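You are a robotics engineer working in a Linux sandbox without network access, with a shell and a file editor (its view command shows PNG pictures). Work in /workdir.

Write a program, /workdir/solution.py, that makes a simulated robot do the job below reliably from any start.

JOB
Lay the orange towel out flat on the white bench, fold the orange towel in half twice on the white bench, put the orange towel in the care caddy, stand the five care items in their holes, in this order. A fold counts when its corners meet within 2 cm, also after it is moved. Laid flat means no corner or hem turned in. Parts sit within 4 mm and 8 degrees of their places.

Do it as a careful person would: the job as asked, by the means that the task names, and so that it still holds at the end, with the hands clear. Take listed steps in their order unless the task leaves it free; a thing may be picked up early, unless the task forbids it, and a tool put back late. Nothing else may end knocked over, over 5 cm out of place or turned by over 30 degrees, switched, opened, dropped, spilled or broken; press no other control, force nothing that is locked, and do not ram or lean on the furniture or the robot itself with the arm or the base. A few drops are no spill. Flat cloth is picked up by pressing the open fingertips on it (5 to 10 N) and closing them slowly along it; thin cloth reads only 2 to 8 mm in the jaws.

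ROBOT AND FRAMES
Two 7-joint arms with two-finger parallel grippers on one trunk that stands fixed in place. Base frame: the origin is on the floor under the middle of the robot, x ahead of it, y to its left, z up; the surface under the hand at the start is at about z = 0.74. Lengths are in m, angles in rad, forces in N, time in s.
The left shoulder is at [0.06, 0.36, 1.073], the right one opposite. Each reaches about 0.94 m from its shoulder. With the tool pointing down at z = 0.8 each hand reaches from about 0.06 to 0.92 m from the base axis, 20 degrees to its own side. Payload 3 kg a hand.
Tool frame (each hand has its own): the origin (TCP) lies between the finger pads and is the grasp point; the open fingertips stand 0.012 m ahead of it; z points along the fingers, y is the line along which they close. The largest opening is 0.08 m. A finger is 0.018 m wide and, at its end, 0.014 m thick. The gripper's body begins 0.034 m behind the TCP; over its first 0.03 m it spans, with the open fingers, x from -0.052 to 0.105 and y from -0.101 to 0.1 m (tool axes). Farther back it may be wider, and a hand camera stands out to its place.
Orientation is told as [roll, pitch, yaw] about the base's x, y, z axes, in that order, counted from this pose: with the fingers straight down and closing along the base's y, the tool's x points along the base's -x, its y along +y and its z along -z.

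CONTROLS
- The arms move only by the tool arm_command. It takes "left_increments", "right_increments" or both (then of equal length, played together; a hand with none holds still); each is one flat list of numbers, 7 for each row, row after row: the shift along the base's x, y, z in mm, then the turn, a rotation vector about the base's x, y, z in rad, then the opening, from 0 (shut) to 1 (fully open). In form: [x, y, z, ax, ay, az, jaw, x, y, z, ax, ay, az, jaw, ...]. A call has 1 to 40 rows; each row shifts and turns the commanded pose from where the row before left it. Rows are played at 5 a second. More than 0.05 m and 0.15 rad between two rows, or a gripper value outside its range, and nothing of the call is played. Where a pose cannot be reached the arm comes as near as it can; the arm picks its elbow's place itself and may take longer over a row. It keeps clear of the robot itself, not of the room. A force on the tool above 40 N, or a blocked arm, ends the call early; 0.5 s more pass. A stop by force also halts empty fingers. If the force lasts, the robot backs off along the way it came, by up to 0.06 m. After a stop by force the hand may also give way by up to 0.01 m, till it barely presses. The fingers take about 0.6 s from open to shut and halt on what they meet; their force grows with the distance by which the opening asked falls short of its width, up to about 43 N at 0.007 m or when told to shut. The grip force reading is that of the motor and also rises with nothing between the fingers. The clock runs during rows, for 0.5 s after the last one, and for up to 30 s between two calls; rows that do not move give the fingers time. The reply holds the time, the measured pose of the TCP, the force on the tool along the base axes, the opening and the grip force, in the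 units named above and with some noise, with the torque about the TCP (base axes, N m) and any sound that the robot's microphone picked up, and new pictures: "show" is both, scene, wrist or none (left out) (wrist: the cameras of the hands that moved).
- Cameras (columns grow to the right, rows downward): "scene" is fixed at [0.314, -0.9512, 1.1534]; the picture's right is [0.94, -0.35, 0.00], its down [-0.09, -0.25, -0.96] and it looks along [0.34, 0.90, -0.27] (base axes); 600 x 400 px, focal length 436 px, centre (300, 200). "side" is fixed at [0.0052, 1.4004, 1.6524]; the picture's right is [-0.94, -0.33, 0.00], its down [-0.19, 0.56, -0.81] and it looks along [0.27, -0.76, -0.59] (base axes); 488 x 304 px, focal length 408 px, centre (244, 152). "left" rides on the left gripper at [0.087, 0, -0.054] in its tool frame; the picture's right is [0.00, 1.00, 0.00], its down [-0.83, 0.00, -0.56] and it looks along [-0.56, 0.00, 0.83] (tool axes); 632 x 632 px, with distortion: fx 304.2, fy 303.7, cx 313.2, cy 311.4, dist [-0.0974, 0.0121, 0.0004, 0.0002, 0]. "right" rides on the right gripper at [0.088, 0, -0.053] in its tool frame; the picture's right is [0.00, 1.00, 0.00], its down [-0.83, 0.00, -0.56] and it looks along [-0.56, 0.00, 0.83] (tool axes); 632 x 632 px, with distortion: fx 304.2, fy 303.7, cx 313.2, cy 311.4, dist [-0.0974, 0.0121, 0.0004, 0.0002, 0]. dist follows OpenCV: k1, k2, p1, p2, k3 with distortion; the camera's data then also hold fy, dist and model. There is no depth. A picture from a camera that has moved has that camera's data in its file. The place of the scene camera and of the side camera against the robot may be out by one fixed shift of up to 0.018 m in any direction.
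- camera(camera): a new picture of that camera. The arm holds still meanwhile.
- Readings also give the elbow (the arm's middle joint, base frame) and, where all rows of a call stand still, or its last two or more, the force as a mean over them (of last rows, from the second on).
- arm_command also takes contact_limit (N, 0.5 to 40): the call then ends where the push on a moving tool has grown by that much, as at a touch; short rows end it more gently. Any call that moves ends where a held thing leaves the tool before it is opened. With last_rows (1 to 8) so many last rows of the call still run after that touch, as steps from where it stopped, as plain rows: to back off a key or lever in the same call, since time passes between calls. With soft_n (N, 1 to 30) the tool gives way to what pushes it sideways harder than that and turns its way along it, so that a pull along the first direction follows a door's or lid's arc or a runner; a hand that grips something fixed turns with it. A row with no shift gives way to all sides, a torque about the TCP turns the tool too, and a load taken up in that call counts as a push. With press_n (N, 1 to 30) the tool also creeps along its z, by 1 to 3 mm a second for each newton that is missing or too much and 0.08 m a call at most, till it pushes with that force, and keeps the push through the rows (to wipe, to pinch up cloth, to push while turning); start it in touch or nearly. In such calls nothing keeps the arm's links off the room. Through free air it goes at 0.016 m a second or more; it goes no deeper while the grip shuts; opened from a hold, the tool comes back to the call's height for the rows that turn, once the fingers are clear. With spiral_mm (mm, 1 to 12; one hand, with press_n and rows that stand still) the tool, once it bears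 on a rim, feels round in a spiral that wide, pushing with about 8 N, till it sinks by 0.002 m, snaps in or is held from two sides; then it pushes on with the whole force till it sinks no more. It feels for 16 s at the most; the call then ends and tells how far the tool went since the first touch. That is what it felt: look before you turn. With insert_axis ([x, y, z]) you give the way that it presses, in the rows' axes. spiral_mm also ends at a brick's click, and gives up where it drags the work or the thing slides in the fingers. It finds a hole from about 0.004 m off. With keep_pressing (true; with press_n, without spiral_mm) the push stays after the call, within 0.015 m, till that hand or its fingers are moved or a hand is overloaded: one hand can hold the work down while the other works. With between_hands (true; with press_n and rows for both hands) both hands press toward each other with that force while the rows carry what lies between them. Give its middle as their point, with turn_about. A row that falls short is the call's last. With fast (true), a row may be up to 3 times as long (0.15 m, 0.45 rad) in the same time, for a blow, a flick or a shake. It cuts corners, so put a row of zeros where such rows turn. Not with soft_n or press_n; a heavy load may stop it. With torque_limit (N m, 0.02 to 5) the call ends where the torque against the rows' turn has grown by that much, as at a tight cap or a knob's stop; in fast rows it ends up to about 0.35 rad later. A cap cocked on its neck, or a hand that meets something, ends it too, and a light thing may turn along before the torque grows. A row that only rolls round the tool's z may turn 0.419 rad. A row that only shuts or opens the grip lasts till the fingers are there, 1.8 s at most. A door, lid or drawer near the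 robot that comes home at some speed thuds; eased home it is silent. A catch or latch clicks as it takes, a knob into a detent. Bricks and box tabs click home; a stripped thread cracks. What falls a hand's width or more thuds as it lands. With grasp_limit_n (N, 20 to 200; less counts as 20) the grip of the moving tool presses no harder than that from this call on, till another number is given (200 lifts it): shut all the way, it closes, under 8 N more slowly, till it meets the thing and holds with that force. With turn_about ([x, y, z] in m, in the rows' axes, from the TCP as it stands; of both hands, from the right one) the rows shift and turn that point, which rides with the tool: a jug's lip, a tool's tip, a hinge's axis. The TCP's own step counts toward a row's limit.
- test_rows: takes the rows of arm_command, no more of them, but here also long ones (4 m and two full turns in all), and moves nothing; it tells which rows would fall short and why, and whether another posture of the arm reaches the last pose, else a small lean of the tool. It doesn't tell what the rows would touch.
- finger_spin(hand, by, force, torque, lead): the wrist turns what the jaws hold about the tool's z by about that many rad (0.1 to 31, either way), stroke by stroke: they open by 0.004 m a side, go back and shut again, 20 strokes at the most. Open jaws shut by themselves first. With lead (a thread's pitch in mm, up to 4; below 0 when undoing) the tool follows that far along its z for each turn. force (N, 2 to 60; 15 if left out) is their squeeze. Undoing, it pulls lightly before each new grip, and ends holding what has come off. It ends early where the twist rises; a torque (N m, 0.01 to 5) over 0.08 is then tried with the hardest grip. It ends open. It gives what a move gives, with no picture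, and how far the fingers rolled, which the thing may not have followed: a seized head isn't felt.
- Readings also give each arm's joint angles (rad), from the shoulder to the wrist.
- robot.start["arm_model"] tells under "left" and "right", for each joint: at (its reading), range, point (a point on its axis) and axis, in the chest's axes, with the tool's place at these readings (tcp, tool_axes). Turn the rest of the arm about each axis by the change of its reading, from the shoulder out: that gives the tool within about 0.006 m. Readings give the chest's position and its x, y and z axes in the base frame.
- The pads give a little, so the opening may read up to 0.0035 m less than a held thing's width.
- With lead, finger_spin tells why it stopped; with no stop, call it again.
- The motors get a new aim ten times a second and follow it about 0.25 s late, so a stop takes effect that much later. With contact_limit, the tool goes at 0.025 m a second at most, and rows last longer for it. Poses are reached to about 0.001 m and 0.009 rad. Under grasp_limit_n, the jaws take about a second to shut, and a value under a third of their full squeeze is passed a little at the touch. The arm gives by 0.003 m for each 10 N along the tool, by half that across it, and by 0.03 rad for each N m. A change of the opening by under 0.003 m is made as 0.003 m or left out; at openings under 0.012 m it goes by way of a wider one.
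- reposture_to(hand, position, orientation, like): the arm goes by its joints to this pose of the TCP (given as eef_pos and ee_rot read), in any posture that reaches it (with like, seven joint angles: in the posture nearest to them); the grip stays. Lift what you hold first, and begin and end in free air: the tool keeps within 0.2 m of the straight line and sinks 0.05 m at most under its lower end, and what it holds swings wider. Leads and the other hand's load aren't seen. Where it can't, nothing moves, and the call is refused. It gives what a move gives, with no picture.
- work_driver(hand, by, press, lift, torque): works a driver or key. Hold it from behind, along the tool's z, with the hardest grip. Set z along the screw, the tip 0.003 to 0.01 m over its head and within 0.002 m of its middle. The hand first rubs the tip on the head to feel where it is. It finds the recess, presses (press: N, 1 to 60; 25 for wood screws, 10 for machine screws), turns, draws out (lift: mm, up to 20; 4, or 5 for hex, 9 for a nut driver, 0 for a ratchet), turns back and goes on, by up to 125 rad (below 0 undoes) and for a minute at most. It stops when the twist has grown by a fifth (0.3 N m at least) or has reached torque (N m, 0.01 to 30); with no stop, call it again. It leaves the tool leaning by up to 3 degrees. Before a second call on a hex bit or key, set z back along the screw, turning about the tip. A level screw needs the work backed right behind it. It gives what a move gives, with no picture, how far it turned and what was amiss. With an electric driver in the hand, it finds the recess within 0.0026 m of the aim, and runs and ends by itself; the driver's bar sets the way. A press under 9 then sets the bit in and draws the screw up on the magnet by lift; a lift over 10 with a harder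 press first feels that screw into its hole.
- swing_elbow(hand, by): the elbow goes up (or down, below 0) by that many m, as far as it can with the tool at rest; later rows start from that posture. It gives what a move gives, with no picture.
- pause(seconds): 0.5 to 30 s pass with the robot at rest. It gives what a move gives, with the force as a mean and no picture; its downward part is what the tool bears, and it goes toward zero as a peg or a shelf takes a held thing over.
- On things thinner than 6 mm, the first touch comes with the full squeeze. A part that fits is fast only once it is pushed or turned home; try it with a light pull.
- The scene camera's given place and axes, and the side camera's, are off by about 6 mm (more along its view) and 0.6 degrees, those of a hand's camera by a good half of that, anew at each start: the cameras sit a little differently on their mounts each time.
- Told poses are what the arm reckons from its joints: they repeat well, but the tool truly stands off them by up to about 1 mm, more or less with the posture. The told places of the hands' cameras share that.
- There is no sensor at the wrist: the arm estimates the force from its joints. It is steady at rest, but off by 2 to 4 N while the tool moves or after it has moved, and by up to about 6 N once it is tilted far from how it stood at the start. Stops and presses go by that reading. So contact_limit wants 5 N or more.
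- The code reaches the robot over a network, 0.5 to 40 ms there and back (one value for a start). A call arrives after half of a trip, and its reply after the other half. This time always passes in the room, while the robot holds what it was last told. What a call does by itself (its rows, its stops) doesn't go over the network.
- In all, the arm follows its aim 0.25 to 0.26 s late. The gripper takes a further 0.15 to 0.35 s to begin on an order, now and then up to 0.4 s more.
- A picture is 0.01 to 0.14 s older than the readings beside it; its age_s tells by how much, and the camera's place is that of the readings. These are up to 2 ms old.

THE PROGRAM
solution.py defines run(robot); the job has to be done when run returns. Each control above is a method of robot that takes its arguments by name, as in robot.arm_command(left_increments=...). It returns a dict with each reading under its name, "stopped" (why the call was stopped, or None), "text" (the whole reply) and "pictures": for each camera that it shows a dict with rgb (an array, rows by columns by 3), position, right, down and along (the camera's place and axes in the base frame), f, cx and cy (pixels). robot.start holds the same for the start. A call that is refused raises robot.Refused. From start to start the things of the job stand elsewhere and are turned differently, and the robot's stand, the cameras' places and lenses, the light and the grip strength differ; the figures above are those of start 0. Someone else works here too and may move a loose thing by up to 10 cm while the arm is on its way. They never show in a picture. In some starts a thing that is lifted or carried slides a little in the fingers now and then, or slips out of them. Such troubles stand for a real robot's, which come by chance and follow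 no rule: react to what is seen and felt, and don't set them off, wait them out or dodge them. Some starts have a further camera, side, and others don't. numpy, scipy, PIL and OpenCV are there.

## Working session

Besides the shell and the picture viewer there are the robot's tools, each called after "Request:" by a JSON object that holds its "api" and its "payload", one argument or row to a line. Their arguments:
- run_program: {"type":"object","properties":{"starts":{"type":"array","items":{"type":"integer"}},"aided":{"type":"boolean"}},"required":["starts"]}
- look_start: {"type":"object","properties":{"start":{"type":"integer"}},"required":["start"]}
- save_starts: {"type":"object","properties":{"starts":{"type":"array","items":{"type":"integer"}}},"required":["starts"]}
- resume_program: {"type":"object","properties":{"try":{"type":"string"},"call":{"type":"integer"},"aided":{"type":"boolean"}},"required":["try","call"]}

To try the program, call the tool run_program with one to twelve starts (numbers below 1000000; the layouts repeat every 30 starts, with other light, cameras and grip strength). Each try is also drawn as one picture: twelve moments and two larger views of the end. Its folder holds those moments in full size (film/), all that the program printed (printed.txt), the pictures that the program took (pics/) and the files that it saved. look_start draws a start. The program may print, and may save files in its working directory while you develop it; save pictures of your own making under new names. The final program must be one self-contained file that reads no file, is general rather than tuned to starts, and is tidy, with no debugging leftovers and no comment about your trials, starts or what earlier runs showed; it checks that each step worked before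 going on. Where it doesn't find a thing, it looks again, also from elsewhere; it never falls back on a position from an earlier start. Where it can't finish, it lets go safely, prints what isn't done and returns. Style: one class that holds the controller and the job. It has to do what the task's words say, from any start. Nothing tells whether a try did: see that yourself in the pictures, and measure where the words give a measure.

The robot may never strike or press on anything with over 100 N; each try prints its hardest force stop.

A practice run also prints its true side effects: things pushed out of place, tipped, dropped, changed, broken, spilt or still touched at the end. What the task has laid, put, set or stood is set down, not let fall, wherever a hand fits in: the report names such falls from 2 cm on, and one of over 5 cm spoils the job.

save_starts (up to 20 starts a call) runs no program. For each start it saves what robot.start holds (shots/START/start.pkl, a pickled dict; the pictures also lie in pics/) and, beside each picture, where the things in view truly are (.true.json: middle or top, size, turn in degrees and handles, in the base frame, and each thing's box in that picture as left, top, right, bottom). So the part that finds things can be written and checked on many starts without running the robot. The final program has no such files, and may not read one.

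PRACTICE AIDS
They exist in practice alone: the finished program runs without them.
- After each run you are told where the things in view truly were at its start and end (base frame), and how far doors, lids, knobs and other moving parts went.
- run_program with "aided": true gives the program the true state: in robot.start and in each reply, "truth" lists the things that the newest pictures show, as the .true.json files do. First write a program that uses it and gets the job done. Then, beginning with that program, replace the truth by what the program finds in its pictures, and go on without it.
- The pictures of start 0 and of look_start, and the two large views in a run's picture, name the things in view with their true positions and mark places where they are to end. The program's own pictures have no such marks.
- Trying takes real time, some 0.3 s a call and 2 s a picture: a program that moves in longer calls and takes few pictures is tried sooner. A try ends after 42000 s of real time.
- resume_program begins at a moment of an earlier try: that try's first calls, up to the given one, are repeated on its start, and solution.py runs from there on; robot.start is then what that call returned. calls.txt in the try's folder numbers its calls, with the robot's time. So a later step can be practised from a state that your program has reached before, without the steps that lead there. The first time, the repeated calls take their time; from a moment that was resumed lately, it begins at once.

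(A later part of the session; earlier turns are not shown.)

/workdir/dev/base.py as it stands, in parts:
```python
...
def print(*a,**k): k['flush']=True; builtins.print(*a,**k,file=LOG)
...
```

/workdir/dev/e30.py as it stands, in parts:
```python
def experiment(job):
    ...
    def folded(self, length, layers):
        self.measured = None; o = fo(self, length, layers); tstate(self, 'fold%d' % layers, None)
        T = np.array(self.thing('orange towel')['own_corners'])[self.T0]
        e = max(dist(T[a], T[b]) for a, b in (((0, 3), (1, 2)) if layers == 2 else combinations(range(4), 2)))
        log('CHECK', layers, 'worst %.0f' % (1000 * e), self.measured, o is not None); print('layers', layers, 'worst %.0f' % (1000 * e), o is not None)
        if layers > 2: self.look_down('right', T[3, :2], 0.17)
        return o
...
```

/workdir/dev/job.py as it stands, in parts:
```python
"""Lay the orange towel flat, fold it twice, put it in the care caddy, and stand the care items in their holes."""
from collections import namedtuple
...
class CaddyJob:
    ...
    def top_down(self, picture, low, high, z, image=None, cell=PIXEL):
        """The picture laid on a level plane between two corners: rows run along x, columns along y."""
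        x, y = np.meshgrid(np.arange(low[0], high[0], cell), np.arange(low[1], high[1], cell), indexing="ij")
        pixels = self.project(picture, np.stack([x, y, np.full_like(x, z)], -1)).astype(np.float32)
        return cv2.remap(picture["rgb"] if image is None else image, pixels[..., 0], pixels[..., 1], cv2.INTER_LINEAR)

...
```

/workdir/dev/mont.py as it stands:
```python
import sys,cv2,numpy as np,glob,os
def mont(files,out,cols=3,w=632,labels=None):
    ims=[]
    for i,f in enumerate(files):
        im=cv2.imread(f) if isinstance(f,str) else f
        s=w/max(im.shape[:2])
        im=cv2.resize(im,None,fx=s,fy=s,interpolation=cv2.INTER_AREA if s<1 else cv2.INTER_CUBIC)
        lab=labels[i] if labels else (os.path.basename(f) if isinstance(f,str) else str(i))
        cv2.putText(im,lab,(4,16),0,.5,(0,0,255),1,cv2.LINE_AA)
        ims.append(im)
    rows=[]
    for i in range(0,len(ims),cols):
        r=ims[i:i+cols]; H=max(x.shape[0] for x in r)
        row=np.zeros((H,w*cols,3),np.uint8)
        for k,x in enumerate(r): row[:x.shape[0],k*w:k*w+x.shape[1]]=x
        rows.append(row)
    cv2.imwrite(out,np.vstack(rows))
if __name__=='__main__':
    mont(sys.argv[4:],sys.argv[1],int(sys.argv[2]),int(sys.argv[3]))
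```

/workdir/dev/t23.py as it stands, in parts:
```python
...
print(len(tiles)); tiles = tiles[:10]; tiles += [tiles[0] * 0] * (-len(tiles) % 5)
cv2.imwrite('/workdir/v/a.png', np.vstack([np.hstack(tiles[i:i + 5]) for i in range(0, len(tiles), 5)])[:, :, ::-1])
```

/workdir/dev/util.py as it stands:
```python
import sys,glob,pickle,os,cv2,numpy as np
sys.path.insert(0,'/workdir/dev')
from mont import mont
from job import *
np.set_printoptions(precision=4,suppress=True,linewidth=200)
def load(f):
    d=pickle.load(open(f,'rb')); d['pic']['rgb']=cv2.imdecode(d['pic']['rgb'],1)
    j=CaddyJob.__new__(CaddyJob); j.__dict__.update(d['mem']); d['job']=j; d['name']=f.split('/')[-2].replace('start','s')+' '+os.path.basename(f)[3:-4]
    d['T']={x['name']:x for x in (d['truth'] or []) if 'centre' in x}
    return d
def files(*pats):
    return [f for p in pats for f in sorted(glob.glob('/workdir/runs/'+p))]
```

```bash
cd /workdir/dev; for d in ../runs/062*; do echo ${d##*_}; grep -E "^(STATE fold|CHECK)" $d/log.txt | sed -E 's/ w [0-9. ]+\|.*//; s/ in \[.*\]=3[0-9][0-9] z/ z/; s/np.float64//; s/array//' | awk '/^STATE/{s=$0; next} {print "  " $0, substr(s,12)}' | cut -c1-190; done; grep -B3 -E "TEXT.*force" ../runs/062*/log.txt | sed 's/ Q \[.*//' | cut -c12-260
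```

```text
start450
  CHECK 2 worst 13 (([0.15 , 0.401]), (0.9617733491261251)) True  L [  1   6 -12]=13 R [-6  1 -4]=7 z [ 0  9 13 12]
  CHECK 4 worst 9 (([0.15 , 0.197]), (0.962242722828137)) True  L [-4  0 -3]=5 R [-7 -3  1]=8 in [-4  0  6]=7 out [-1  3  2]=4 z [0 6 5 3]
  CHECK 6 worst 13 (([0.151, 0.204]), (0.9578387872249678)) True  L [-5  8  6]=11 R [-7  2 -1]=7 in [-5  1 -6]=8 out [-3  7  1]=8 z [13  7  8  7]
start451
  CHECK 2 worst 35 (([0.15 , 0.401]), (0.9542491511996657)) True  L [-23 -26   0]=35 R [ -6 -10 -13]=17 z [ 0  2 15  0]
  CHECK 4 worst 43 (([0.151, 0.196]), (0.9538999545731631)) True  L [-29 -32   0]=43 R [-5  4 11]=13 in [26 28 15]=41 out [ 2 -8  4]=9 z [ 0 15  4  0]
  CHECK 6 worst 45 (([0.151, 0.199]), (0.9570905257948269)) True  L [-30 -25   6]=40 R [  1   2 -10]=10 in [ 23  33 -21]=45 out [-8  6 -5]=11 z [25  4 14 19]
start452
  CHECK 2 worst 10 (([0.15 , 0.404]), (0.9521187643169179)) True  L [-3 -3 -1]=4 R [-8 -5  4]=10 z [0 4 0 1]
  CHECK 4 worst 15 (([0.15 , 0.198]), (0.9648655041834052)) True  L [-3 -4 -2]=5 R [-3  3 -2]=5 in [-6 -3 10]=12 out [ -6 -10  10]=15 z [ 0 10 12  2]
  CHECK 6 worst 14 (([0.149, 0.201]), (0.965767733232918)) True  L [-3 -1  3]=4 R [-4  3  0]=5 in [-10   2  -8]=13 out [-9 -2 -5]=10 z [12  4  4  9]
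start453
  CHECK 2 worst 17 (([0.151, 0.404]), (0.9503049910775636)) True  L [-6 -1 -4]=7 R [  0  -3 -17]=17 z [ 0  3 20  4]
  CHECK 4 worst 19 (([0.15 , 0.199]), (0.9554602769982152)) True  L [-6 -1 -2]=6 R [ 0 -5 14]=15 in [-4 -6 17]=18 out [-10  -2   1]=10 z [ 0 17  3  2]
  CHECK 6 worst 13 (([0.151, 0.203]), (0.9504401959578451)) True  L [-1 -6  4]=7 R [-8 -2 -3]=9 in [ -9   0 -10]=13 out [-2 -4 -3]=5 z [14  4  7 10]
start454
  CHECK 2 worst 34 (([0.149, 0.401]), (0.9681473900469227)) True  L [-34   2   0]=34 R [-33   0  -1]=33 z [0 0 1 0]
  CHECK 4 worst 33 (([0.152, 0.196]), (0.9584976383547725)) True  L [-33   1   0]=33 R [-22  -6  19]=30 in [ 11 -10  21]=26 out [ 0 -3  2]=4 z [ 0 21  2  0]
  CHECK 6 worst 33 (([0.148, 0.204]), (0.9593189268647622)) True  L [ 1 -9 18]=20 R [ -4 -29   0]=29 in [-10 -23 -21]=33 out [-5 -3 -3]=7 z [25  4  4  7]
start455
  CHECK 2 worst 7 (([0.149, 0.399]), (0.9407155180620961)) True  L [-4 -3 -1]=5 R [-7 -2  1]=7 z [0 1 0 1]
  CHECK 4 worst 16 (([0.15 , 0.197]), (0.9593605894852278)) True  L [-3 -2 -2]=4 R [-4  0  0]=4 in [-10  -4  10]=15 out [-9 -6  8]=13 z [ 0 10 10  2]
  CHECK 6 worst 17 (([0.148, 0.203]), (0.9635999472405428)) True  L [-3 -3  7]=8 R [-7  6  0]=9 in [-12   4 -12]=17 out [-8 -5 -5]=11 z [16  4  4  9]
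start456
  CHECK 2 worst 10 (([0.151, 0.403]), (0.9500700867706242)) True  L [-9 -2 -1]=9 R [-7 -7  2]=10 z [0 2 0 1]
  CHECK 4 worst 14 (([0.152, 0.198]), (0.955727382884676)) True  L [-9 -2 -1]=9 R [-4  3 -2]=5 in [-1  2 11]=11 out [-6 -3 12]=14 z [ 0 11 13  1]
  CHECK 6 worst 14 (([0.149, 0.202]), (0.9692361656250142)) True  L [-2 -5  6]=8 R [-5  2  0]=5 in [ -4   5 -13]=14 out [-1 -2 -7]=7 z [17  4  4 11]
start458
  CHECK 2 worst 10 (([0.149, 0.402]), (0.959487878544462)) True  L [-8  6  1]=10 R [-6  1 -3]=7 z [2 0 3 1]
  CHECK 4 worst 36 (([0.15 , 0.196]), (0.9582509871857682)) True  L [-8  3  1]=9 R [-15 -16  19]=29 in [ -9 -19  27]=34 out [-2  0  9]=9 z [ 1 28  9  0]
  CHECK 6 worst 14 (([0.149, 0.202]), (0.9617447770104225)) True  L [-2  1  1]=2 R [-5 -3 -1]=6 in [-9 -5 -8]=13 out [-6 -1 -6]=9 z [12  4  5 11]
start463
  CHECK 2 worst 15 (([0.151, 0.406]), (0.943219325146023)) True  L [-6 -3 -2]=7 R [-11  -3  -9]=15 z [0 0 9 2]
  CHECK 4 worst 16 (([0.151, 0.198]), (0.9587689028515411)) True  L [-6 -4 -2]=7 R [-8 -3  4]=9 in [-4 -7  7]=11 out [-2 -8  1]=8 z [0 7 3 2]
  CHECK 6 worst 18 (([0.148, 0.202]), (0.9598861345483175)) True  L [-7 -6 11]=14 R [-7 -1 -4]=8 in [ -8   4 -16]=18 out [-8 -1 -1]=8 z [20  4  8  9]
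start468
  CHECK 2 worst 17 (([0.151, 0.408]), (0.9363773221723428)) True  L [-9  2 -8]=12 R [  3  -4 -16]=17 z [ 0  6 22  8]
  CHECK 4 worst 18 (([0.151, 0.198]), (0.9506789371096434)) True  L [-11   1  -2]=11 R [-1 -3 12]=12 in [-1 -5 15]=16 out [-11  -1   1]=11 z [ 0 15  3  2]
  CHECK 6 worst 16 (([0.148, 0.204]), (0.958431747242393)) True  L [ 1 -8  1]=8 R [-8  3 -2]=9 in [-12  10  -5]=16 out [-3 -1 -2]=4 z [13  8 10 12]
start470
  CHECK 2 worst 12 (([0.15 , 0.406]), (0.9514208869591932)) True  L [-9 -1  1]=9 R [-10   3  -6]=12 z [ 6  5 11  5]
  CHECK 4 worst 15 (([0.151, 0.198]), (0.9563184593983807)) True  L [-9 -1  0]=9 R [-12  -5   4]=14 in [-4  0  7]=8 out [-1  4  3]=5 z [1 8 4 1]
  CHECK 6 worst 10 (([0.15 , 0.201]), (0.9649405252462031)) True  L [-6  0  1]=6 R [-5 -7 -3]=9 in [-1 -6 -6]=9 out [-2  1 -2]=3 z [13  7 10 12]
start472
  CHECK 2 worst 15 (([0.153, 0.405]), (0.948883948637042)) True  L [-9  5 -8]=13 R [-12   9   0]=15 z [ 4  9  9 12]
  CHECK 4 worst 12 (([0.151, 0.196]), (0.9722225054155755)) True  L [-6  0 -1]=6 R [-7 -6  1]=9 in [ 3 -8  7]=11 out [ 4 -2  5]=7 z [0 7 6 1]
  CHECK 6 worst 14 (([0.149, 0.203]), (0.9590761878771933)) True  L [-3  3  1]=4 R [-7  0 -2]=7 in [-10   1  -3]=10 out [-6  4  0]=7 z [8 5 7 7]
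_start450/log.txt-< fit_edges ([0.569 0.154], 0.0000, 0.6669)
_start450/log.txt-      #316 t=611.4 l[ 0.569  0.242  0.867 -0.     0.004 -1.567] F[0.5, 0.7, 0.0] w0.0181 g25 
_start450/log.txt-      #317 t=613.8 l[ 0.569  0.242  0.832 -0.004 -0.004 -1.567] F[-0.4, 0.7, 1.5] w0.0181 g25 {'contact_limit': 6}
_start450/log.txt:      TEXT ["stopped in row 8 (left hand): the force on the tool changed by as much as was asked; the commanded pose now lies on the row's line, as far along as the tool got"]

_start450/log.txt-< fit_edges ([0.569 0.154], 0.0040, 0.6031)
_start450/log.txt-      #335 t=642.8 r[ 0.569  0.193  0.854  0.003 -0.002  1.574] F[-0.9, -0.9, 1.1] w0.0178 g25 
_start450/log.txt-      #336 t=645.1 r[0.569 0.193 0.823 0.007 0.    1.575] F[-0.8, -1.6, 2.2] w0.0178 g25 {'contact_limit': 6}
_start450/log.txt:      TEXT ["stopped in row 8 (right hand): the force on the tool changed by as much as was asked; the commanded pose now lies on the row's line, as far along as the tool got"]

_start450/log.txt-< fit_edges ([0.569 0.154], 0.0000, 0.6121)
_start450/log.txt-      #354 t=674.5 l[ 0.569  0.067  0.827 -0.007 -0.003 -1.571] F[1.2, 0.5, 0.7] w0.0321 g25 
_start450/log.txt-      #355 t=676.0 l[ 0.57   0.067  0.811 -0.007 -0.003 -1.571] F[1.0, 1.9, 1.6] w0.0321 g25 {'contact_limit': 6}
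_start450/log.txt:      TEXT ["stopped in row 5 (left hand): the force on the tool changed by as much as was asked; the commanded pose now lies on the row's line, as far along as the tool got"]

_start450/log.txt-< fit_edges ([0.566 0.163], 0.0400, 0.5698)
_start450/log.txt-      #374 t=716.7 l[ 0.567  0.124  0.832 -0.     0.002 -1.532] F[-0.3, 1.3, 0.7] w0.0213 g25 
_start450/log.txt-      #375 t=719.1 l[ 0.568  0.123  0.797 -0.     0.001 -1.534] F[-0.5, 1.2, 2.7] w0.0213 g25 {'contact_limit': 6}
_start450/log.txt:      TEXT ["stopped in row 8 (left hand): the force on the tool changed by as much as was asked; the commanded pose now lies on the row's line, as far along as the tool got"]

_start450/log.txt-< fit_edges ([0.566 0.162], 0.0400, 0.5351)
_start450/log.txt-      #392 t=741.9 l[ 0.567  0.163  0.85   0.004  0.    -1.531] F[0.3, 0.3, 0.1] w0.0200 g25 
_start450/log.txt-      #393 t=744.2 l[ 0.565  0.161  0.815  0.003  0.    -1.529] F[0.6, 0.8, 2.5] w0.0200 g25 {'contact_limit': 6}
_start450/log.txt:      TEXT ["stopped in row 8 (left hand): the force on the tool changed by as much as was asked; the commanded pose now lies on the row's line, as far along as the tool got"]

_start451/log.txt-< fit_edges ([0.57  0.054], 0.0017, 0.6745)
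_start451/log.txt-      #333 t=698.6 l[ 0.57   0.141  0.865  0.002  0.003 -1.566] F[0.3, 0.6, -1.1] w0.0181 g31 
_start451/log.txt-      #334 t=700.9 l[ 0.57   0.141  0.831  0.002  0.001 -1.566] F[1.0, 0.9, 0.1] w0.0181 g32 {'contact_limit': 6}
_start451/log.txt:      TEXT ["stopped in row 8 (left hand): the force on the tool changed by as much as was asked; the commanded pose now lies on the row's line, as far along as the tool got"]

_start451/log.txt-< fit_edges ([0.57  0.054], 0.0057, 0.6119)
_start451/log.txt-      #372 t=764.6 l[ 0.57  -0.033  0.827 -0.002 -0.005 -1.566] F[1.0, 0.3, -1.4] w0.0321 g31 
_start451/log.txt-      #373 t=766.0 l[ 0.571 -0.032  0.816 -0.002 -0.005 -1.566] F[0.3, 0.0, -0.7] w0.0321 g31 {'contact_limit': 6}
_start451/log.txt:      TEXT ["stopped in row 5 (left hand): the force on the tool changed by as much as was asked; the commanded pose now lies on the row's line, as far along as the tool got"]

_start451/log.txt-      #376 t=786.4 l[ 0.562 -0.027  0.838 -0.     0.002 -1.56 ] F[0.0, -0.5, -2.6] w0.0321 g32 
_start451/log.txt-      #377 t=788.3 l[ 0.57  -0.033  0.828 -0.     0.002 -1.56 ] F[0.1, 0.1, -1.1] w0.0321 g31 
_start451/log.txt-      #378 t=789.8 l[ 0.571 -0.034  0.816  0.002 -0.003 -1.567] F[-0.1, 0.7, 0.1] w0.0321 g31 {'contact_limit': 6}
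_start451/log.txt:      TEXT ["stopped in row 5 (left hand): the force on the tool changed by as much as was asked; the commanded pose now lies on the row's line, as far along as the tool got"]

_start451/log.txt-      #382 t=813.0 l[ 0.345 -0.145  0.919 -0.005 -0.001 -2.632] F[0.8, 0.6, -1.5] w0.0321 g31 
_start451/log.txt-      #383 t=814.3 l[ 0.343 -0.147  0.808  0.002  0.001 -2.632] F[0.6, 1.1, -0.5] w0.0321 g31 
_start451/log.txt-      #384 t=816.2 l[ 0.343 -0.146  0.787  0.002  0.001 -2.632] F[0.3, -0.1, -0.3] w0.0321 g31 {'contact_limit': 6}
_start451/log.txt:      TEXT ["stopped in row 7 (left hand): the force on the tool changed by as much as was asked; the commanded pose now lies on the row's line, as far along as the tool got"]

_start451/log.txt-< fit_edges ([0.565 0.055], -0.0063, 0.6141)
_start451/log.txt-      #401 t=843.2 l[ 0.564 -0.032  0.827 -0.002  0.002 -1.574] F[-0.4, 0.2, -0.3] w0.0312 g31 
_start451/log.txt-      #402 t=844.2 l[ 0.564 -0.032  0.825 -0.002  0.002 -1.573] F[0.2, 0.6, -2.1] w0.0312 g31 {'contact_limit': 6}
_start451/log.txt:      TEXT ["stopped in row 2 (left hand): the force on the tool changed by as much as was asked; the commanded pose now lies on the row's line, as far along as the tool got"]

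_start451/log.txt-< fit_edges ([0.565 0.055], -0.0063, 0.5765)
_start451/log.txt-      #421 t=876.5 l[ 0.564  0.017  0.832  0.003 -0.002 -1.578] F[0.1, 1.4, -2.5] w0.0209 g31 
_start451/log.txt-      #422 t=878.8 l[ 0.566  0.016  0.799  0.003 -0.002 -1.578] F[-0.3, 0.8, 0.6] w0.0209 g31 {'contact_limit': 6}
_start451/log.txt:      TEXT ["stopped in row 8 (left hand): the force on the tool changed by as much as was asked; the commanded pose now lies on the row's line, as far along as the tool got"]

_start451/log.txt-< fit_edges ([0.566 0.054], -0.0063, 0.5511)
_start451/log.txt-      #439 t=905.1 l[ 0.565  0.054  0.849  0.004  0.002 -1.579] F[0.4, 0.5, -1.3] w0.0199 g31 
_start451/log.txt-      #440 t=907.5 l[ 0.566  0.054  0.814 -0.005 -0.002 -1.578] F[0.4, -0.2, -1.2] w0.0199 g31 {'contact_limit': 6}
_start451/log.txt:      TEXT ["stopped in row 8 (left hand): the force on the tool changed by as much as was asked; the commanded pose now lies on the row's line, as far along as the tool got"]

_start452/log.txt-< fit_edges ([ 0.618 -0.046], 0.0000, 0.6625)
_start452/log.txt-      #225 t=457.9 l[ 0.619  0.042  0.866 -0.     0.002 -1.566] F[2.7, 0.1, -1.4] w0.0181 g36 
_start452/log.txt-      #226 t=460.3 l[ 0.619  0.041  0.83  -0.     0.002 -1.566] F[0.9, -2.0, 1.1] w0.0181 g36 {'contact_limit': 6}
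_start452/log.txt:      TEXT ["stopped in row 8 (left hand): the force on the tool changed by as much as was asked; the commanded pose now lies on the row's line, as far along as the tool got"]

_start452/log.txt-< fit_edges ([ 0.618 -0.046], 0.0000, 0.6517)
_start452/log.txt-      #243 t=488.1 l[ 0.619 -0.006  0.854 -0.002  0.002 -1.566] F[2.2, -0.8, -0.6] w0.0177 g36 
_start452/log.txt-      #244 t=490.4 l[ 0.619 -0.008  0.82  -0.002  0.002 -1.575] F[1.5, -0.9, 0.6] w0.0177 g36 {'contact_limit': 6}
_start452/log.txt:      TEXT ["stopped in row 8 (left hand): the force on the tool changed by as much as was asked; the commanded pose now lies on the row's line, as far along as the tool got"]

_start452/log.txt-< fit_edges ([ 0.618 -0.046], 0.0000, 0.6086)
_start452/log.txt-      #262 t=516.6 l[ 0.618 -0.133  0.828  0.004 -0.005 -1.567] F[0.9, -0.1, -0.2] w0.0319 g36 
_start452/log.txt-      #263 t=518.1 l[ 0.618 -0.134  0.817  0.002 -0.005 -1.567] F[1.8, -0.8, 0.4] w0.0319 g36 {'contact_limit': 6}
_start452/log.txt:      TEXT ["stopped in row 5 (left hand): the force on the tool changed by as much as was asked; the commanded pose now lies on the row's line, as far along as the tool got"]

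_start453/log.txt-< fit_edges ([0.568 0.003], 0.0000, 0.6583)
_start453/log.txt-      #235 t=484.8 l[ 0.568  0.09   0.866  0.002  0.005 -1.569] F[-1.4, -0.4, -2.2] w0.0177 g21 
_start453/log.txt-      #236 t=486.7 l[ 0.569  0.09   0.843  0.004  0.005 -1.569] F[-0.9, -0.7, 0.4] w0.0177 g21 {'contact_limit': 6}
_start453/log.txt:      TEXT ["stopped in row 7 (left hand): the force on the tool changed by as much as was asked; the commanded pose now lies on the row's line, as far along as the tool got"]

_start453/log.txt-      #239 t=507.1 l[ 0.569  0.091  0.868 -0.004 -0.002 -1.562] F[-0.9, -1.5, -1.5] w0.0177 g22 
_start453/log.txt-      #240 t=509.0 l[ 0.569  0.091  0.866  0.002  0.003 -1.571] F[-1.9, 0.2, 0.4] w0.0177 g21 
_start453/log.txt-      #241 t=511.0 l[ 0.568  0.09   0.842  0.003  0.003 -1.571] F[-1.1, 0.5, 1.8] w0.0177 g22 {'contact_limit': 6}
_start453/log.txt:      TEXT ["stopped in row 7 (left hand): the force on the tool changed by as much as was asked; the commanded pose now lies on the row's line, as far along as the tool got"]

_start453/log.txt-< fit_edges ([0.569 0.004], 0.0040, 0.6315)
_start453/log.txt-      #262 t=562.5 r[ 0.569  0.042  0.855  0.002 -0.002  1.569] F[0.7, -1.4, 0.0] w0.0180 g21 
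_start453/log.txt-      #263 t=564.8 r[0.568 0.044 0.822 0.004 0.    1.578] F[0.2, -0.7, 0.6] w0.0180 g21 {'contact_limit': 6}
_start453/log.txt:      TEXT ["stopped in row 8 (right hand): the force on the tool changed by as much as was asked; the commanded pose now lies on the row's line, as far along as the tool got"]

_start453/log.txt-< fit_edges ([0.568 0.004], 0.0040, 0.6153)
_start453/log.txt-      #282 t=595.9 l[ 0.569 -0.082  0.827 -0.004 -0.003 -1.567] F[-1.2, 0.9, -1.2] w0.0319 g21 
_start453/log.txt-      #283 t=597.4 l[ 0.568 -0.084  0.814 -0.004 -0.003 -1.567] F[-1.3, 0.8, -1.3] w0.0319 g21 {'contact_limit': 6}
_start453/log.txt:      TEXT ["stopped in row 5 (left hand): the force on the tool changed by as much as was asked; the commanded pose now lies on the row's line, as far along as the tool got"]

_start453/log.txt-< fit_edges ([0.567 0.004], 0.0040, 0.5685)
_start453/log.txt-      #302 t=629.8 l[ 0.567 -0.035  0.833  0.    -0.004 -1.562] F[-0.4, -0.2, -0.8] w0.0212 g21 
_start453/log.txt-      #303 t=632.2 l[ 0.568 -0.035  0.798  0.     0.    -1.569] F[-2.1, 1.3, -0.2] w0.0212 g21 {'contact_limit': 6}
< truncated lines 147-265 >
...562] F[-0.3, 0.7, 1.5] w0.0202 g20 
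_start456/log.txt-      #383 t=709.7 l[ 0.572  0.154  0.814 -0.     0.001 -1.569] F[0.0, -0.9, 2.1] w0.0202 g20 {'contact_limit': 6}
_start456/log.txt:      TEXT ["stopped in row 8 (left hand): the force on the tool changed by as much as was asked; the commanded pose now lies on the row's line, as far along as the tool got"]

_start458/log.txt-< fit_edges ([0.619 0.105], -0.0040, 0.6573)
_start458/log.txt-      #210 t=426.5 l[ 0.62   0.192  0.865 -0.005 -0.002 -1.579] F[-0.3, 0.5, 0.4] w0.0182 g40 
_start458/log.txt-      #211 t=428.0 l[ 0.62   0.192  0.851 -0.    -0.002 -1.577] F[1.2, 1.1, -1.5] w0.0182 g40 {'contact_limit': 6}
_start458/log.txt:      TEXT ["stopped in row 5 (left hand): the force on the tool changed by as much as was asked; the commanded pose now lies on the row's line, as far along as the tool got"]

_start458/log.txt-< fit_edges ([0.619 0.104], -0.0080, 0.6524)
_start458/log.txt-      #229 t=455.1 l[ 0.62   0.144  0.854 -0.002 -0.002 -1.578] F[0.7, 0.8, 0.1] w0.0176 g40 
_start458/log.txt-      #230 t=457.5 l[ 0.619  0.143  0.82  -0.002 -0.002 -1.578] F[-0.1, 0.7, 0.7] w0.0176 g40 {'contact_limit': 6}
_start458/log.txt:      TEXT ["stopped in row 8 (left hand): the force on the tool changed by as much as was asked; the commanded pose now lies on the row's line, as far along as the tool got"]

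_start458/log.txt-< fit_edges ([0.619 0.105], -0.0040, 0.6150)
_start458/log.txt-      #247 t=483.7 l[ 0.619  0.018  0.828  0.003  0.002 -1.573] F[0.1, 1.0, -0.9] w0.0319 g40 
_start458/log.txt-      #248 t=485.2 l[ 0.619  0.018  0.816  0.002  0.002 -1.573] F[0.5, 0.2, 0.6] w0.0319 g40 {'contact_limit': 6}
_start458/log.txt:      TEXT ["stopped in row 5 (left hand): the force on the tool changed by as much as was asked; the commanded pose now lies on the row's line, as far along as the tool got"]

_start458/log.txt-< fit_edges ([0.618 0.105], -0.0080, 0.5723)
_start458/log.txt-      #267 t=516.7 l[ 0.617  0.067  0.834  0.002 -0.002 -1.573] F[0.0, 1.1, 4.3] w0.0199 g40 
_start458/log.txt-      #268 t=517.6 l[ 0.617  0.067  0.833  0.     0.    -1.573] F[0.6, 1.5, 0.6] w0.0199 g40 {'contact_limit': 6}
_start458/log.txt:      TEXT ["stopped in row 2 (left hand): the force on the tool changed by as much as was asked; the commanded pose now lies on the row's line, as far along as the tool got"]

_start458/log.txt-      #271 t=525.9 l[ 0.619  0.066  0.84   0.059 -0.007 -1.564] F[0.5, 1.4, -2.6] w0.0199 g40 
_start458/log.txt-      #272 t=527.9 l[ 0.617  0.066  0.833 -0.005  0.002 -1.582] F[-0.8, 0.9, 0.6] w0.0199 g40 
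_start458/log.txt-      #273 t=528.8 l[ 0.618  0.066  0.833 -0.005  0.002 -1.582] F[-1.2, 0.4, 0.5] w0.0199 g40 {'contact_limit': 6}
_start458/log.txt:      TEXT ["stopped in row 2 (left hand): the force on the tool changed by as much as was asked; the commanded pose now lies on the row's line, as far along as the tool got"]

_start458/log.txt-      #277 t=541.6 l[ 0.396 -0.093  0.924 -0.004 -0.    -2.504] F[0.7, 0.6, -0.4] w0.0199 g40 
_start458/log.txt-      #278 t=542.9 l[ 0.395 -0.094  0.814  0.002 -0.003 -2.505] F[0.8, 1.0, 0.0] w0.0199 g40 
_start458/log.txt-      #279 t=544.2 l[ 0.395 -0.095  0.805  0.001 -0.004 -2.505] F[0.7, 0.8, 0.5] w0.0199 g40 {'contact_limit': 6}
_start458/log.txt:      TEXT ["stopped in row 4 (left hand): the force on the tool changed by as much as was asked; the commanded pose now lies on the row's line, as far along as the tool got"]

_start458/log.txt-< fit_edges ([0.619 0.105], -0.0040, 0.5717)
_start458/log.txt-      #296 t=572.6 l[ 0.619  0.066  0.833  0.004 -0.001 -1.571] F[0.3, 1.2, -0.9] w0.0207 g40 
_start458/log.txt-      #297 t=573.9 l[ 0.619  0.065  0.822  0.002  0.001 -1.571] F[-0.2, 0.4, 0.4] w0.0207 g40 {'contact_limit': 6}
_start458/log.txt:      TEXT ["stopped in row 4 (left hand): the force on the tool changed by as much as was asked; the commanded pose now lies on the row's line, as far along as the tool got"]

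_start463/log.txt-< fit_edges ([ 0.569 -0.046], -0.0025, 0.6596)
_start463/log.txt-      #276 t=568.7 l[ 0.569  0.042  0.867  0.002 -0.004 -1.574] F[-2.5, -0.1, 0.0] w0.0181 g27 
_start463/log.txt-      #277 t=571.2 l[ 0.57   0.041  0.831  0.002 -0.002 -1.574] F[-0.3, 0.4, 0.8] w0.0181 g27 {'contact_limit': 6}
_start463/log.txt:      TEXT ["stopped in row 8 (left hand): the force on the tool changed by as much as was asked; the commanded pose now lies on the row's line, as far along as the tool got"]

_start463/log.txt-< fit_edges ([ 0.569 -0.046], -0.0065, 0.6736)
_start463/log.txt-      #294 t=598.9 l[ 0.57  -0.008  0.855  0.002 -0.    -1.579] F[-1.2, 0.1, 0.1] w0.0179 g26 
_start463/log.txt-      #295 t=601.2 l[ 0.57  -0.006  0.82   0.002 -0.    -1.579] F[-1.3, 0.3, 0.8] w0.0179 g27 {'contact_limit': 6}
_start463/log.txt:      TEXT ["stopped in row 8 (left hand): the force on the tool changed by as much as was asked; the commanded pose now lies on the row's line, as far along as the tool got"]

_start463/log.txt-< fit_edges ([ 0.57  -0.046], -0.0105, 0.6089)
_start463/log.txt-      #314 t=630.8 l[ 0.57  -0.133  0.828 -0.003 -0.004 -1.578] F[-1.2, -0.7, 0.2] w0.0315 g27 
_start463/log.txt-      #315 t=632.3 l[ 0.569 -0.133  0.818 -0.003 -0.004 -1.578] F[-0.8, -0.1, 1.2] w0.0315 g27 {'contact_limit': 6}
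_start463/log.txt:      TEXT ["stopped in row 5 (left hand): the force on the tool changed by as much as was asked; the commanded pose now lies on the row's line, as far along as the tool got"]

_start463/log.txt-< fit_edges ([ 0.569 -0.046], -0.0105, 0.5682)
_start463/log.txt-      #334 t=665.1 l[ 0.568 -0.085  0.832 -0.005 -0.002 -1.581] F[0.1, -0.4, 0.2] w0.0209 g27 
_start463/log.txt-      #335 t=667.5 l[ 0.569 -0.085  0.798  0.002 -0.    -1.581] F[-1.6, 0.3, -0.2] w0.0209 g27 {'contact_limit': 6}
_start463/log.txt:      TEXT ["stopped in row 8 (left hand): the force on the tool changed by as much as was asked; the commanded pose now lies on the row's line, as far along as the tool got"]

_start463/log.txt-< fit_edges ([ 0.569 -0.046], -0.0105, 0.5491)
_start463/log.txt-      #352 t=692.8 l[ 0.569 -0.046  0.85  -0.002 -0.003 -1.581] F[-2.7, 1.2, -1.5] w0.0199 g27 
_start463/log.txt-      #353 t=695.3 l[ 0.569 -0.046  0.816  0.     0.002 -1.587] F[-2.7, -0.3, 0.0] w0.0199 g27 {'contact_limit': 6}
_start463/log.txt:      TEXT ["stopped in row 8 (left hand): the force on the tool changed by as much as was asked; the commanded pose now lies on the row's line, as far along as the tool got"]

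_start468/log.txt-< fit_edges ([0.62  0.153], 0.0040, 0.6763)
_start468/log.txt-      #275 t=536.9 l[ 0.619  0.241  0.865 -0.002 -0.003 -1.567] F[2.4, 0.3, -1.2] w0.0179 g44 
_start468/log.txt-      #276 t=539.5 l[ 0.621  0.241  0.831  0.     0.    -1.567] F[1.8, 1.0, -1.6] w0.0179 g44 {'contact_limit': 6}
_start468/log.txt:      TEXT ["stopped in row 8 (left hand): the force on the tool changed by as much as was asked; the commanded pose now lies on the row's line, as far along as the tool got"]

_start468/log.txt-< fit_edges ([0.619 0.153], 0.0080, 0.6062)
_start468/log.txt-      #314 t=613.3 r[0.619 0.192 0.855 0.086 0.087 1.574] F[0.4, -0.9, 1.3] w0.0179 g44 
_start468/log.txt-      #315 t=614.8 r[0.619 0.192 0.842 0.091 0.089 1.574] F[0.7, -1.1, 1.5] w0.0179 g44 {'contact_limit': 6}
_start468/log.txt:      TEXT ["stopped in row 5 (right hand): the force on the tool changed by as much as was asked; the commanded pose now lies on the row's line, as far along as the tool got"]

_start468/log.txt-< fit_edges ([0.621 0.153], -0.0000, 0.6124)
_start468/log.txt-      #335 t=663.4 l[ 0.621  0.067  0.828 -0.002  0.    -1.571] F[2.1, 0.5, -0.3] w0.0319 g44 
_start468/log.txt-      #336 t=664.8 l[ 0.622  0.066  0.817 -0.002 -0.    -1.569] F[2.5, 0.8, 0.2] w0.0319 g44 {'contact_limit': 6}
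_start468/log.txt:      TEXT ["stopped in row 5 (left hand): the force on the tool changed by as much as was asked; the commanded pose now lies on the row's line, as far along as the tool got"]

_start468/log.txt-< fit_edges ([0.621 0.154], -0.0000, 0.5993)
_start468/log.txt-      #355 t=698.5 l[ 0.621  0.114  0.834  0.002  0.001 -1.567] F[2.0, 0.2, -0.4] w0.0205 g44 
_start468/log.txt-      #356 t=700.9 l[ 0.621  0.115  0.798  0.     0.002 -1.576] F[1.8, -1.5, -1.4] w0.0205 g44 {'contact_limit': 6}
_start468/log.txt:      TEXT ["stopped in row 8 (left hand): the force on the tool changed by as much as was asked; the commanded pose now lies on the row's line, as far along as the tool got"]

_start468/log.txt-< fit_edges ([0.621 0.154], -0.0000, 0.5527)
_start468/log.txt-      #373 t=724.9 l[ 0.62   0.153  0.85  -0.    -0.002 -1.571] F[2.5, -0.9, -1.3] w0.0198 g44 
_start468/log.txt-      #374 t=727.3 l[ 0.621  0.153  0.815  0.    -0.002 -1.569] F[2.3, 0.3, -0.3] w0.0198 g44 {'contact_limit': 6}
_start468/log.txt:      TEXT ["stopped in row 8 (left hand): the force on the tool changed by as much as was asked; the commanded pose now lies on the row's line, as far along as the tool got"]

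_start470/log.txt-      #89 t=196.1 l[ 0.423 -0.232  0.763  0.002  0.002 -1.737] F[-1.7, -0.4, -3.7] w0.0357 g0 r[ 0.412 -0.504  0.764  0.002 -0.007  1.845] F[-1.1, -0.8, 1.9] w0.0361 g0 
_start470/log.txt-      #90 t=198.2 l[ 0.423 -0.232  0.754  0.004 -0.001 -1.737] F[-0.2, -2.9, 1.3] w0.0357 g0 r[ 0.413 -0.505  0.754  0.002 -0.007  1.845] F[-1.1, -0.4, 4.1] w0.0361 g0 
_start470/log.txt-      #91 t=200.0 l[ 0.423 -0.232  0.754  0.004  0.001 -1.737] F[-1.7, -1.6, -1.2] w0.0357 g0 r[ 0.412 -0.504  0.754 -0.    -0.007  1.845] F[0.0, -1.0, 1.1] w0.0361 g0 
_start470/log.txt:      TEXT ['stopped in row 4 (right hand): the force on the tool passed its limit at 55 N (the readings are from after the stop); the commanded pose is now the measured one']

_start470/log.txt-< fit_edges ([0.669 0.003], 0.0040, 0.6712)
_start470/log.txt-      #243 t=494.3 l[ 0.669  0.091  0.867  0.002  0.    -1.566] F[-1.3, -0.5, -3.6] w0.0182 g33 
_start470/log.txt-      #244 t=496.9 l[ 0.669  0.091  0.83   0.004  0.002 -1.566] F[-1.2, 0.1, -0.9] w0.0182 g33 {'contact_limit': 6}
_start470/log.txt:      TEXT ["stopped in row 8 (left hand): the force on the tool changed by as much as was asked; the commanded pose now lies on the row's line, as far along as the tool got"]

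_start470/log.txt-< fit_edges ([0.669 0.003], 0.0040, 0.5840)
_start470/log.txt-      #298 t=581.0 l[ 0.668 -0.036  0.833 -0.     0.003 -1.564] F[-0.3, -1.2, -2.2] w0.0198 g33 
_start470/log.txt-      #299 t=582.9 l[ 0.668 -0.036  0.811 -0.002  0.003 -1.564] F[-2.7, 1.1, -1.9] w0.0198 g33 {'contact_limit': 6}
_start470/log.txt:      TEXT ["stopped in row 7 (left hand): the force on the tool changed by as much as was asked; the commanded pose now lies on the row's line, as far along as the tool got"]

_start470/log.txt-      #302 t=603.3 l[ 0.669 -0.041  0.837  0.002  0.004 -1.545] F[0.7, 0.5, -3.6] w0.0198 g32 
_start470/log.txt-      #303 t=605.2 l[ 0.669 -0.036  0.834  0.    -0.004 -1.561] F[-1.3, -0.4, -1.5] w0.0198 g33 
_start470/log.txt-      #304 t=606.2 l[ 0.669 -0.036  0.834 -0.002 -0.002 -1.561] F[1.3, 1.0, -3.9] w0.0198 g33 {'contact_limit': 6}
_start470/log.txt:      TEXT ["stopped in row 2 (left hand): the force on the tool changed by as much as was asked; the commanded pose now lies on the row's line, as far along as the tool got"]

_start470/log.txt-      #308 t=629.1 l[ 0.444 -0.196  0.923 -0.004  0.002 -2.538] F[1.0, -0.4, -3.0] w0.0198 g33 
_start470/log.txt-      #309 t=630.4 l[ 0.443 -0.197  0.815  0.004 -0.003 -2.547] F[1.3, 0.0, -2.0] w0.0198 g33 
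_start470/log.txt-      #310 t=631.8 l[ 0.443 -0.197  0.805  0.001 -0.001 -2.546] F[0.8, -2.0, -1.6] w0.0198 g33 {'contact_limit': 6}
_start470/log.txt:      TEXT ["stopped in row 4 (left hand): the force on the tool changed by as much as was asked; the commanded pose now lies on the row's line, as far along as the tool got"]

_start470/log.txt-< fit_edges ([ 0.667 -0.   ], -0.0080, 0.5818)
_start470/log.txt-      #327 t=661.6 l[ 0.666 -0.039  0.833 -0.003  0.    -1.58 ] F[0.5, 0.8, -2.2] w0.0205 g33 
_start470/log.txt-      #328 t=662.9 l[ 0.667 -0.04   0.823 -0.002  0.    -1.58 ] F[1.2, -1.6, -2.4] w0.0205 g32 {'contact_limit': 6}
_start470/log.txt:      TEXT ["stopped in row 4 (left hand): the force on the tool changed by as much as was asked; the commanded pose now lies on the row's line, as far along as the tool got"]

_start472/log.txt-< fit_edges ([0.62  0.103], 0.0004, 0.6787)
_start472/log.txt-      #257 t=520.0 l[ 0.62   0.19   0.865 -0.003 -0.    -1.569] F[0.9, 0.7, -0.5] w0.0181 g30 
_start472/log.txt-      #258 t=522.5 l[ 0.62   0.191  0.83   0.004  0.002 -1.573] F[2.3, 0.2, 1.5] w0.0181 g30 {'contact_limit': 6}
_start472/log.txt:      TEXT ["stopped in row 8 (left hand): the force on the tool changed by as much as was asked; the commanded pose now lies on the row's line, as far along as the tool got"]

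_start472/log.txt-< fit_edges ([0.62  0.104], -0.0076, 0.6754)
_start472/log.txt-      #275 t=546.8 l[ 0.62   0.142  0.855  0.002 -0.002 -1.581] F[1.4, 0.1, 0.5] w0.0179 g30 
_start472/log.txt-      #276 t=549.1 l[ 0.62   0.143  0.82   0.002 -0.002 -1.581] F[1.0, 0.5, 0.1] w0.0179 g30 {'contact_limit': 6}
_start472/log.txt:      TEXT ["stopped in row 8 (left hand): the force on the tool changed by as much as was asked; the commanded pose now lies on the row's line, as far along as the tool got"]

_start472/log.txt-< fit_edges ([0.62  0.104], -0.0036, 0.6201)
_start472/log.txt-      #293 t=572.9 l[ 0.619  0.017  0.829  0.     0.002 -1.572] F[1.3, 0.7, -0.7] w0.0320 g30 
_start472/log.txt-      #294 t=574.4 l[ 0.62   0.016  0.814  0.     0.002 -1.572] F[0.2, 0.3, 1.3] w0.0320 g30 {'contact_limit': 6}
_start472/log.txt:      TEXT ["stopped in row 5 (left hand): the force on the tool changed by as much as was asked; the commanded pose now lies on the row's line, as far along as the tool got"]

_start472/log.txt-< fit_edges ([0.619 0.105], -0.0076, 0.5768)
_start472/log.txt-      #313 t=609.5 l[ 0.619  0.065  0.833  0.004 -0.003 -1.578] F[-0.7, 0.3, -0.2] w0.0210 g30 
_start472/log.txt-      #314 t=612.0 l[ 0.619  0.066  0.798 -0.005 -0.001 -1.578] F[0.6, -0.6, 0.2] w0.0210 g30 {'contact_limit': 6}
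_start472/log.txt:      TEXT ["stopped in row 8 (left hand): the force on the tool changed by as much as was asked; the commanded pose now lies on the row's line, as far along as the tool got"]

_start472/log.txt-< fit_edges ([0.619 0.104], -0.0036, 0.5440)
_start472/log.txt-      #331 t=636.5 l[ 0.619  0.103  0.851  0.     0.002 -1.578] F[0.5, -0.6, 0.2] w0.0199 g30 
_start472/log.txt-      #332 t=638.7 l[ 0.619  0.104  0.818  0.     0.003 -1.578] F[0.8, 0.5, 1.1] w0.0199 g30 {'contact_limit': 6}
_start472/log.txt:      TEXT ["stopped in row 8 (left hand): the force on the tool changed by as much as was asked; the commanded pose now lies on the row's line, as far along as the tool got"]
```

```bash
cd /workdir/dev; grep -B4 -A1 -E "passed its limit" ../runs/062*/log.txt | grep -E " #[0-9]+ t=" | sed -E 's/^.*start([0-9]+).log.txt- +/\1 /; s/w0\.[0-9]+ g[0-9]+//g' | cut -c1-250; cat > t24.py <<'E'
import sys
from util import *
tiles = []
for f in files(sys.argv[1] + '*/my_*_folded.pkl'):
    d = load(f); p = d['pic']; j = d['job']
    if abs(d['poses']['right'][2] - 1.01) > 0.02: continue
    T = np.array(d['T']['orange towel']['own_corners'])
    if np.ptp(T[:, 1]) > 0.2: continue
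    c = d['poses']['right'][:2] - [0.06, 0]; low = c - 0.12
    v = j.top_down(p, low, c + 0.12, 0.748).copy()
    for q in T: cv2.circle(v, tuple(np.rint((np.array(q[:2]) - low) / .001).astype(int)[::-1].tolist()), 2, (0, 0, 255), 1)
    v = np.ascontiguousarray(v[::-1, ::-1]); cv2.putText(v, d['name'][4:12], (2, 12), 0, 0.4, (0, 0, 0)); tiles.append(v[:240, :240])
print(len(tiles)); tiles = tiles[:24]; tiles += [tiles[0] * 0] * (-len(tiles) % 6)
cv2.imwrite('/workdir/v/a.png', np.vstack([np.hstack(tiles[i:i + 6]) for i in range(0, len(tiles), 6)])[:, :, ::-1])
E
python3 t24.py 062
```

```text
455 #227 t=448.0 l[ 0.493  0.25   0.864 -0.005 -0.002 -0.786] F[1.4, 1.6, 0.9]   Q [ 0.69  0.12 -0.42  2.57  0.12  0.47 -0.62]
455 #228 t=449.9 l[ 0.493  0.249  0.833  0.     0.003 -0.786] F[1.0, 1.2, -0.7]  {'contact_limit': 8} Q [ 0.74  0.22 -0.44  2.57  0.24  0.39 -0.71]
455 #229 t=451.0 l[ 0.494  0.249  0.834  0.     0.003 -0.786] F[1.2, 1.9, 0.5]   Q [ 0.74  0.22 -0.44  2.57  0.24  0.39 -0.7 ]
455 #230 t=452.1 l[ 0.493  0.249  0.869  0.     0.003 -0.786] F[0.6, 0.4, -2.6]   Q [ 0.77  0.1  -0.5   2.58  0.1   0.48 -0.61]
470 #89 t=196.1 l[ 0.423 -0.232  0.763  0.002  0.002 -1.737] F[-1.7, -0.4, -3.7]  r[ 0.412 -0.504  0.764  0.002 -0.007  1.845] F[-1.1, -0.8, 1.9]   Q [ 1.21  0.9  -0.22  1.56  0.26  0.72 -0.86] [-0.2   0.33 -0.11  2.73  0.34  0.09 -2.48]
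470 #90 t=198.2 l[ 0.423 -0.232  0.754  0.004 -0.001 -1.737] F[-0.2, -2.9, 1.3]  r[ 0.413 -0.505  0.754  0.002 -0.007  1.845] F[-1.1, -0.4, 4.1]   Q [ 1.2   0.92 -0.21  1.55  0.26  0.7  -0.86] [-0.23  0.37 -0.08  2.71  0.35  0.06 -2.49]
470 #91 t=200.0 l[ 0.423 -0.232  0.754  0.004  0.001 -1.737] F[-1.7, -1.6, -1.2]  r[ 0.412 -0.504  0.754 -0.    -0.007  1.845] F[0.0, -1.0, 1.1]   Q [ 1.2   0.92 -0.21  1.55  0.26  0.7  -0.86] [-0.23  0.36 -0.08  2.71  0.34  0.06 -2.49]
470 #92 t=202.1 l[ 0.423 -0.232  0.754  0.004  0.001 -1.737] F[-1.0, -3.2, -1.1]  r[ 0.413 -0.504  0.754 -0.    -0.007  1.846] F[-1.2, -0.4, 5.3]   Q [ 1.2   0.92 -0.21  1.55  0.26  0.7  -0.86] [-0.23  0.37 -0.08  2.71  0.34  0.06 -2.49]
24
```

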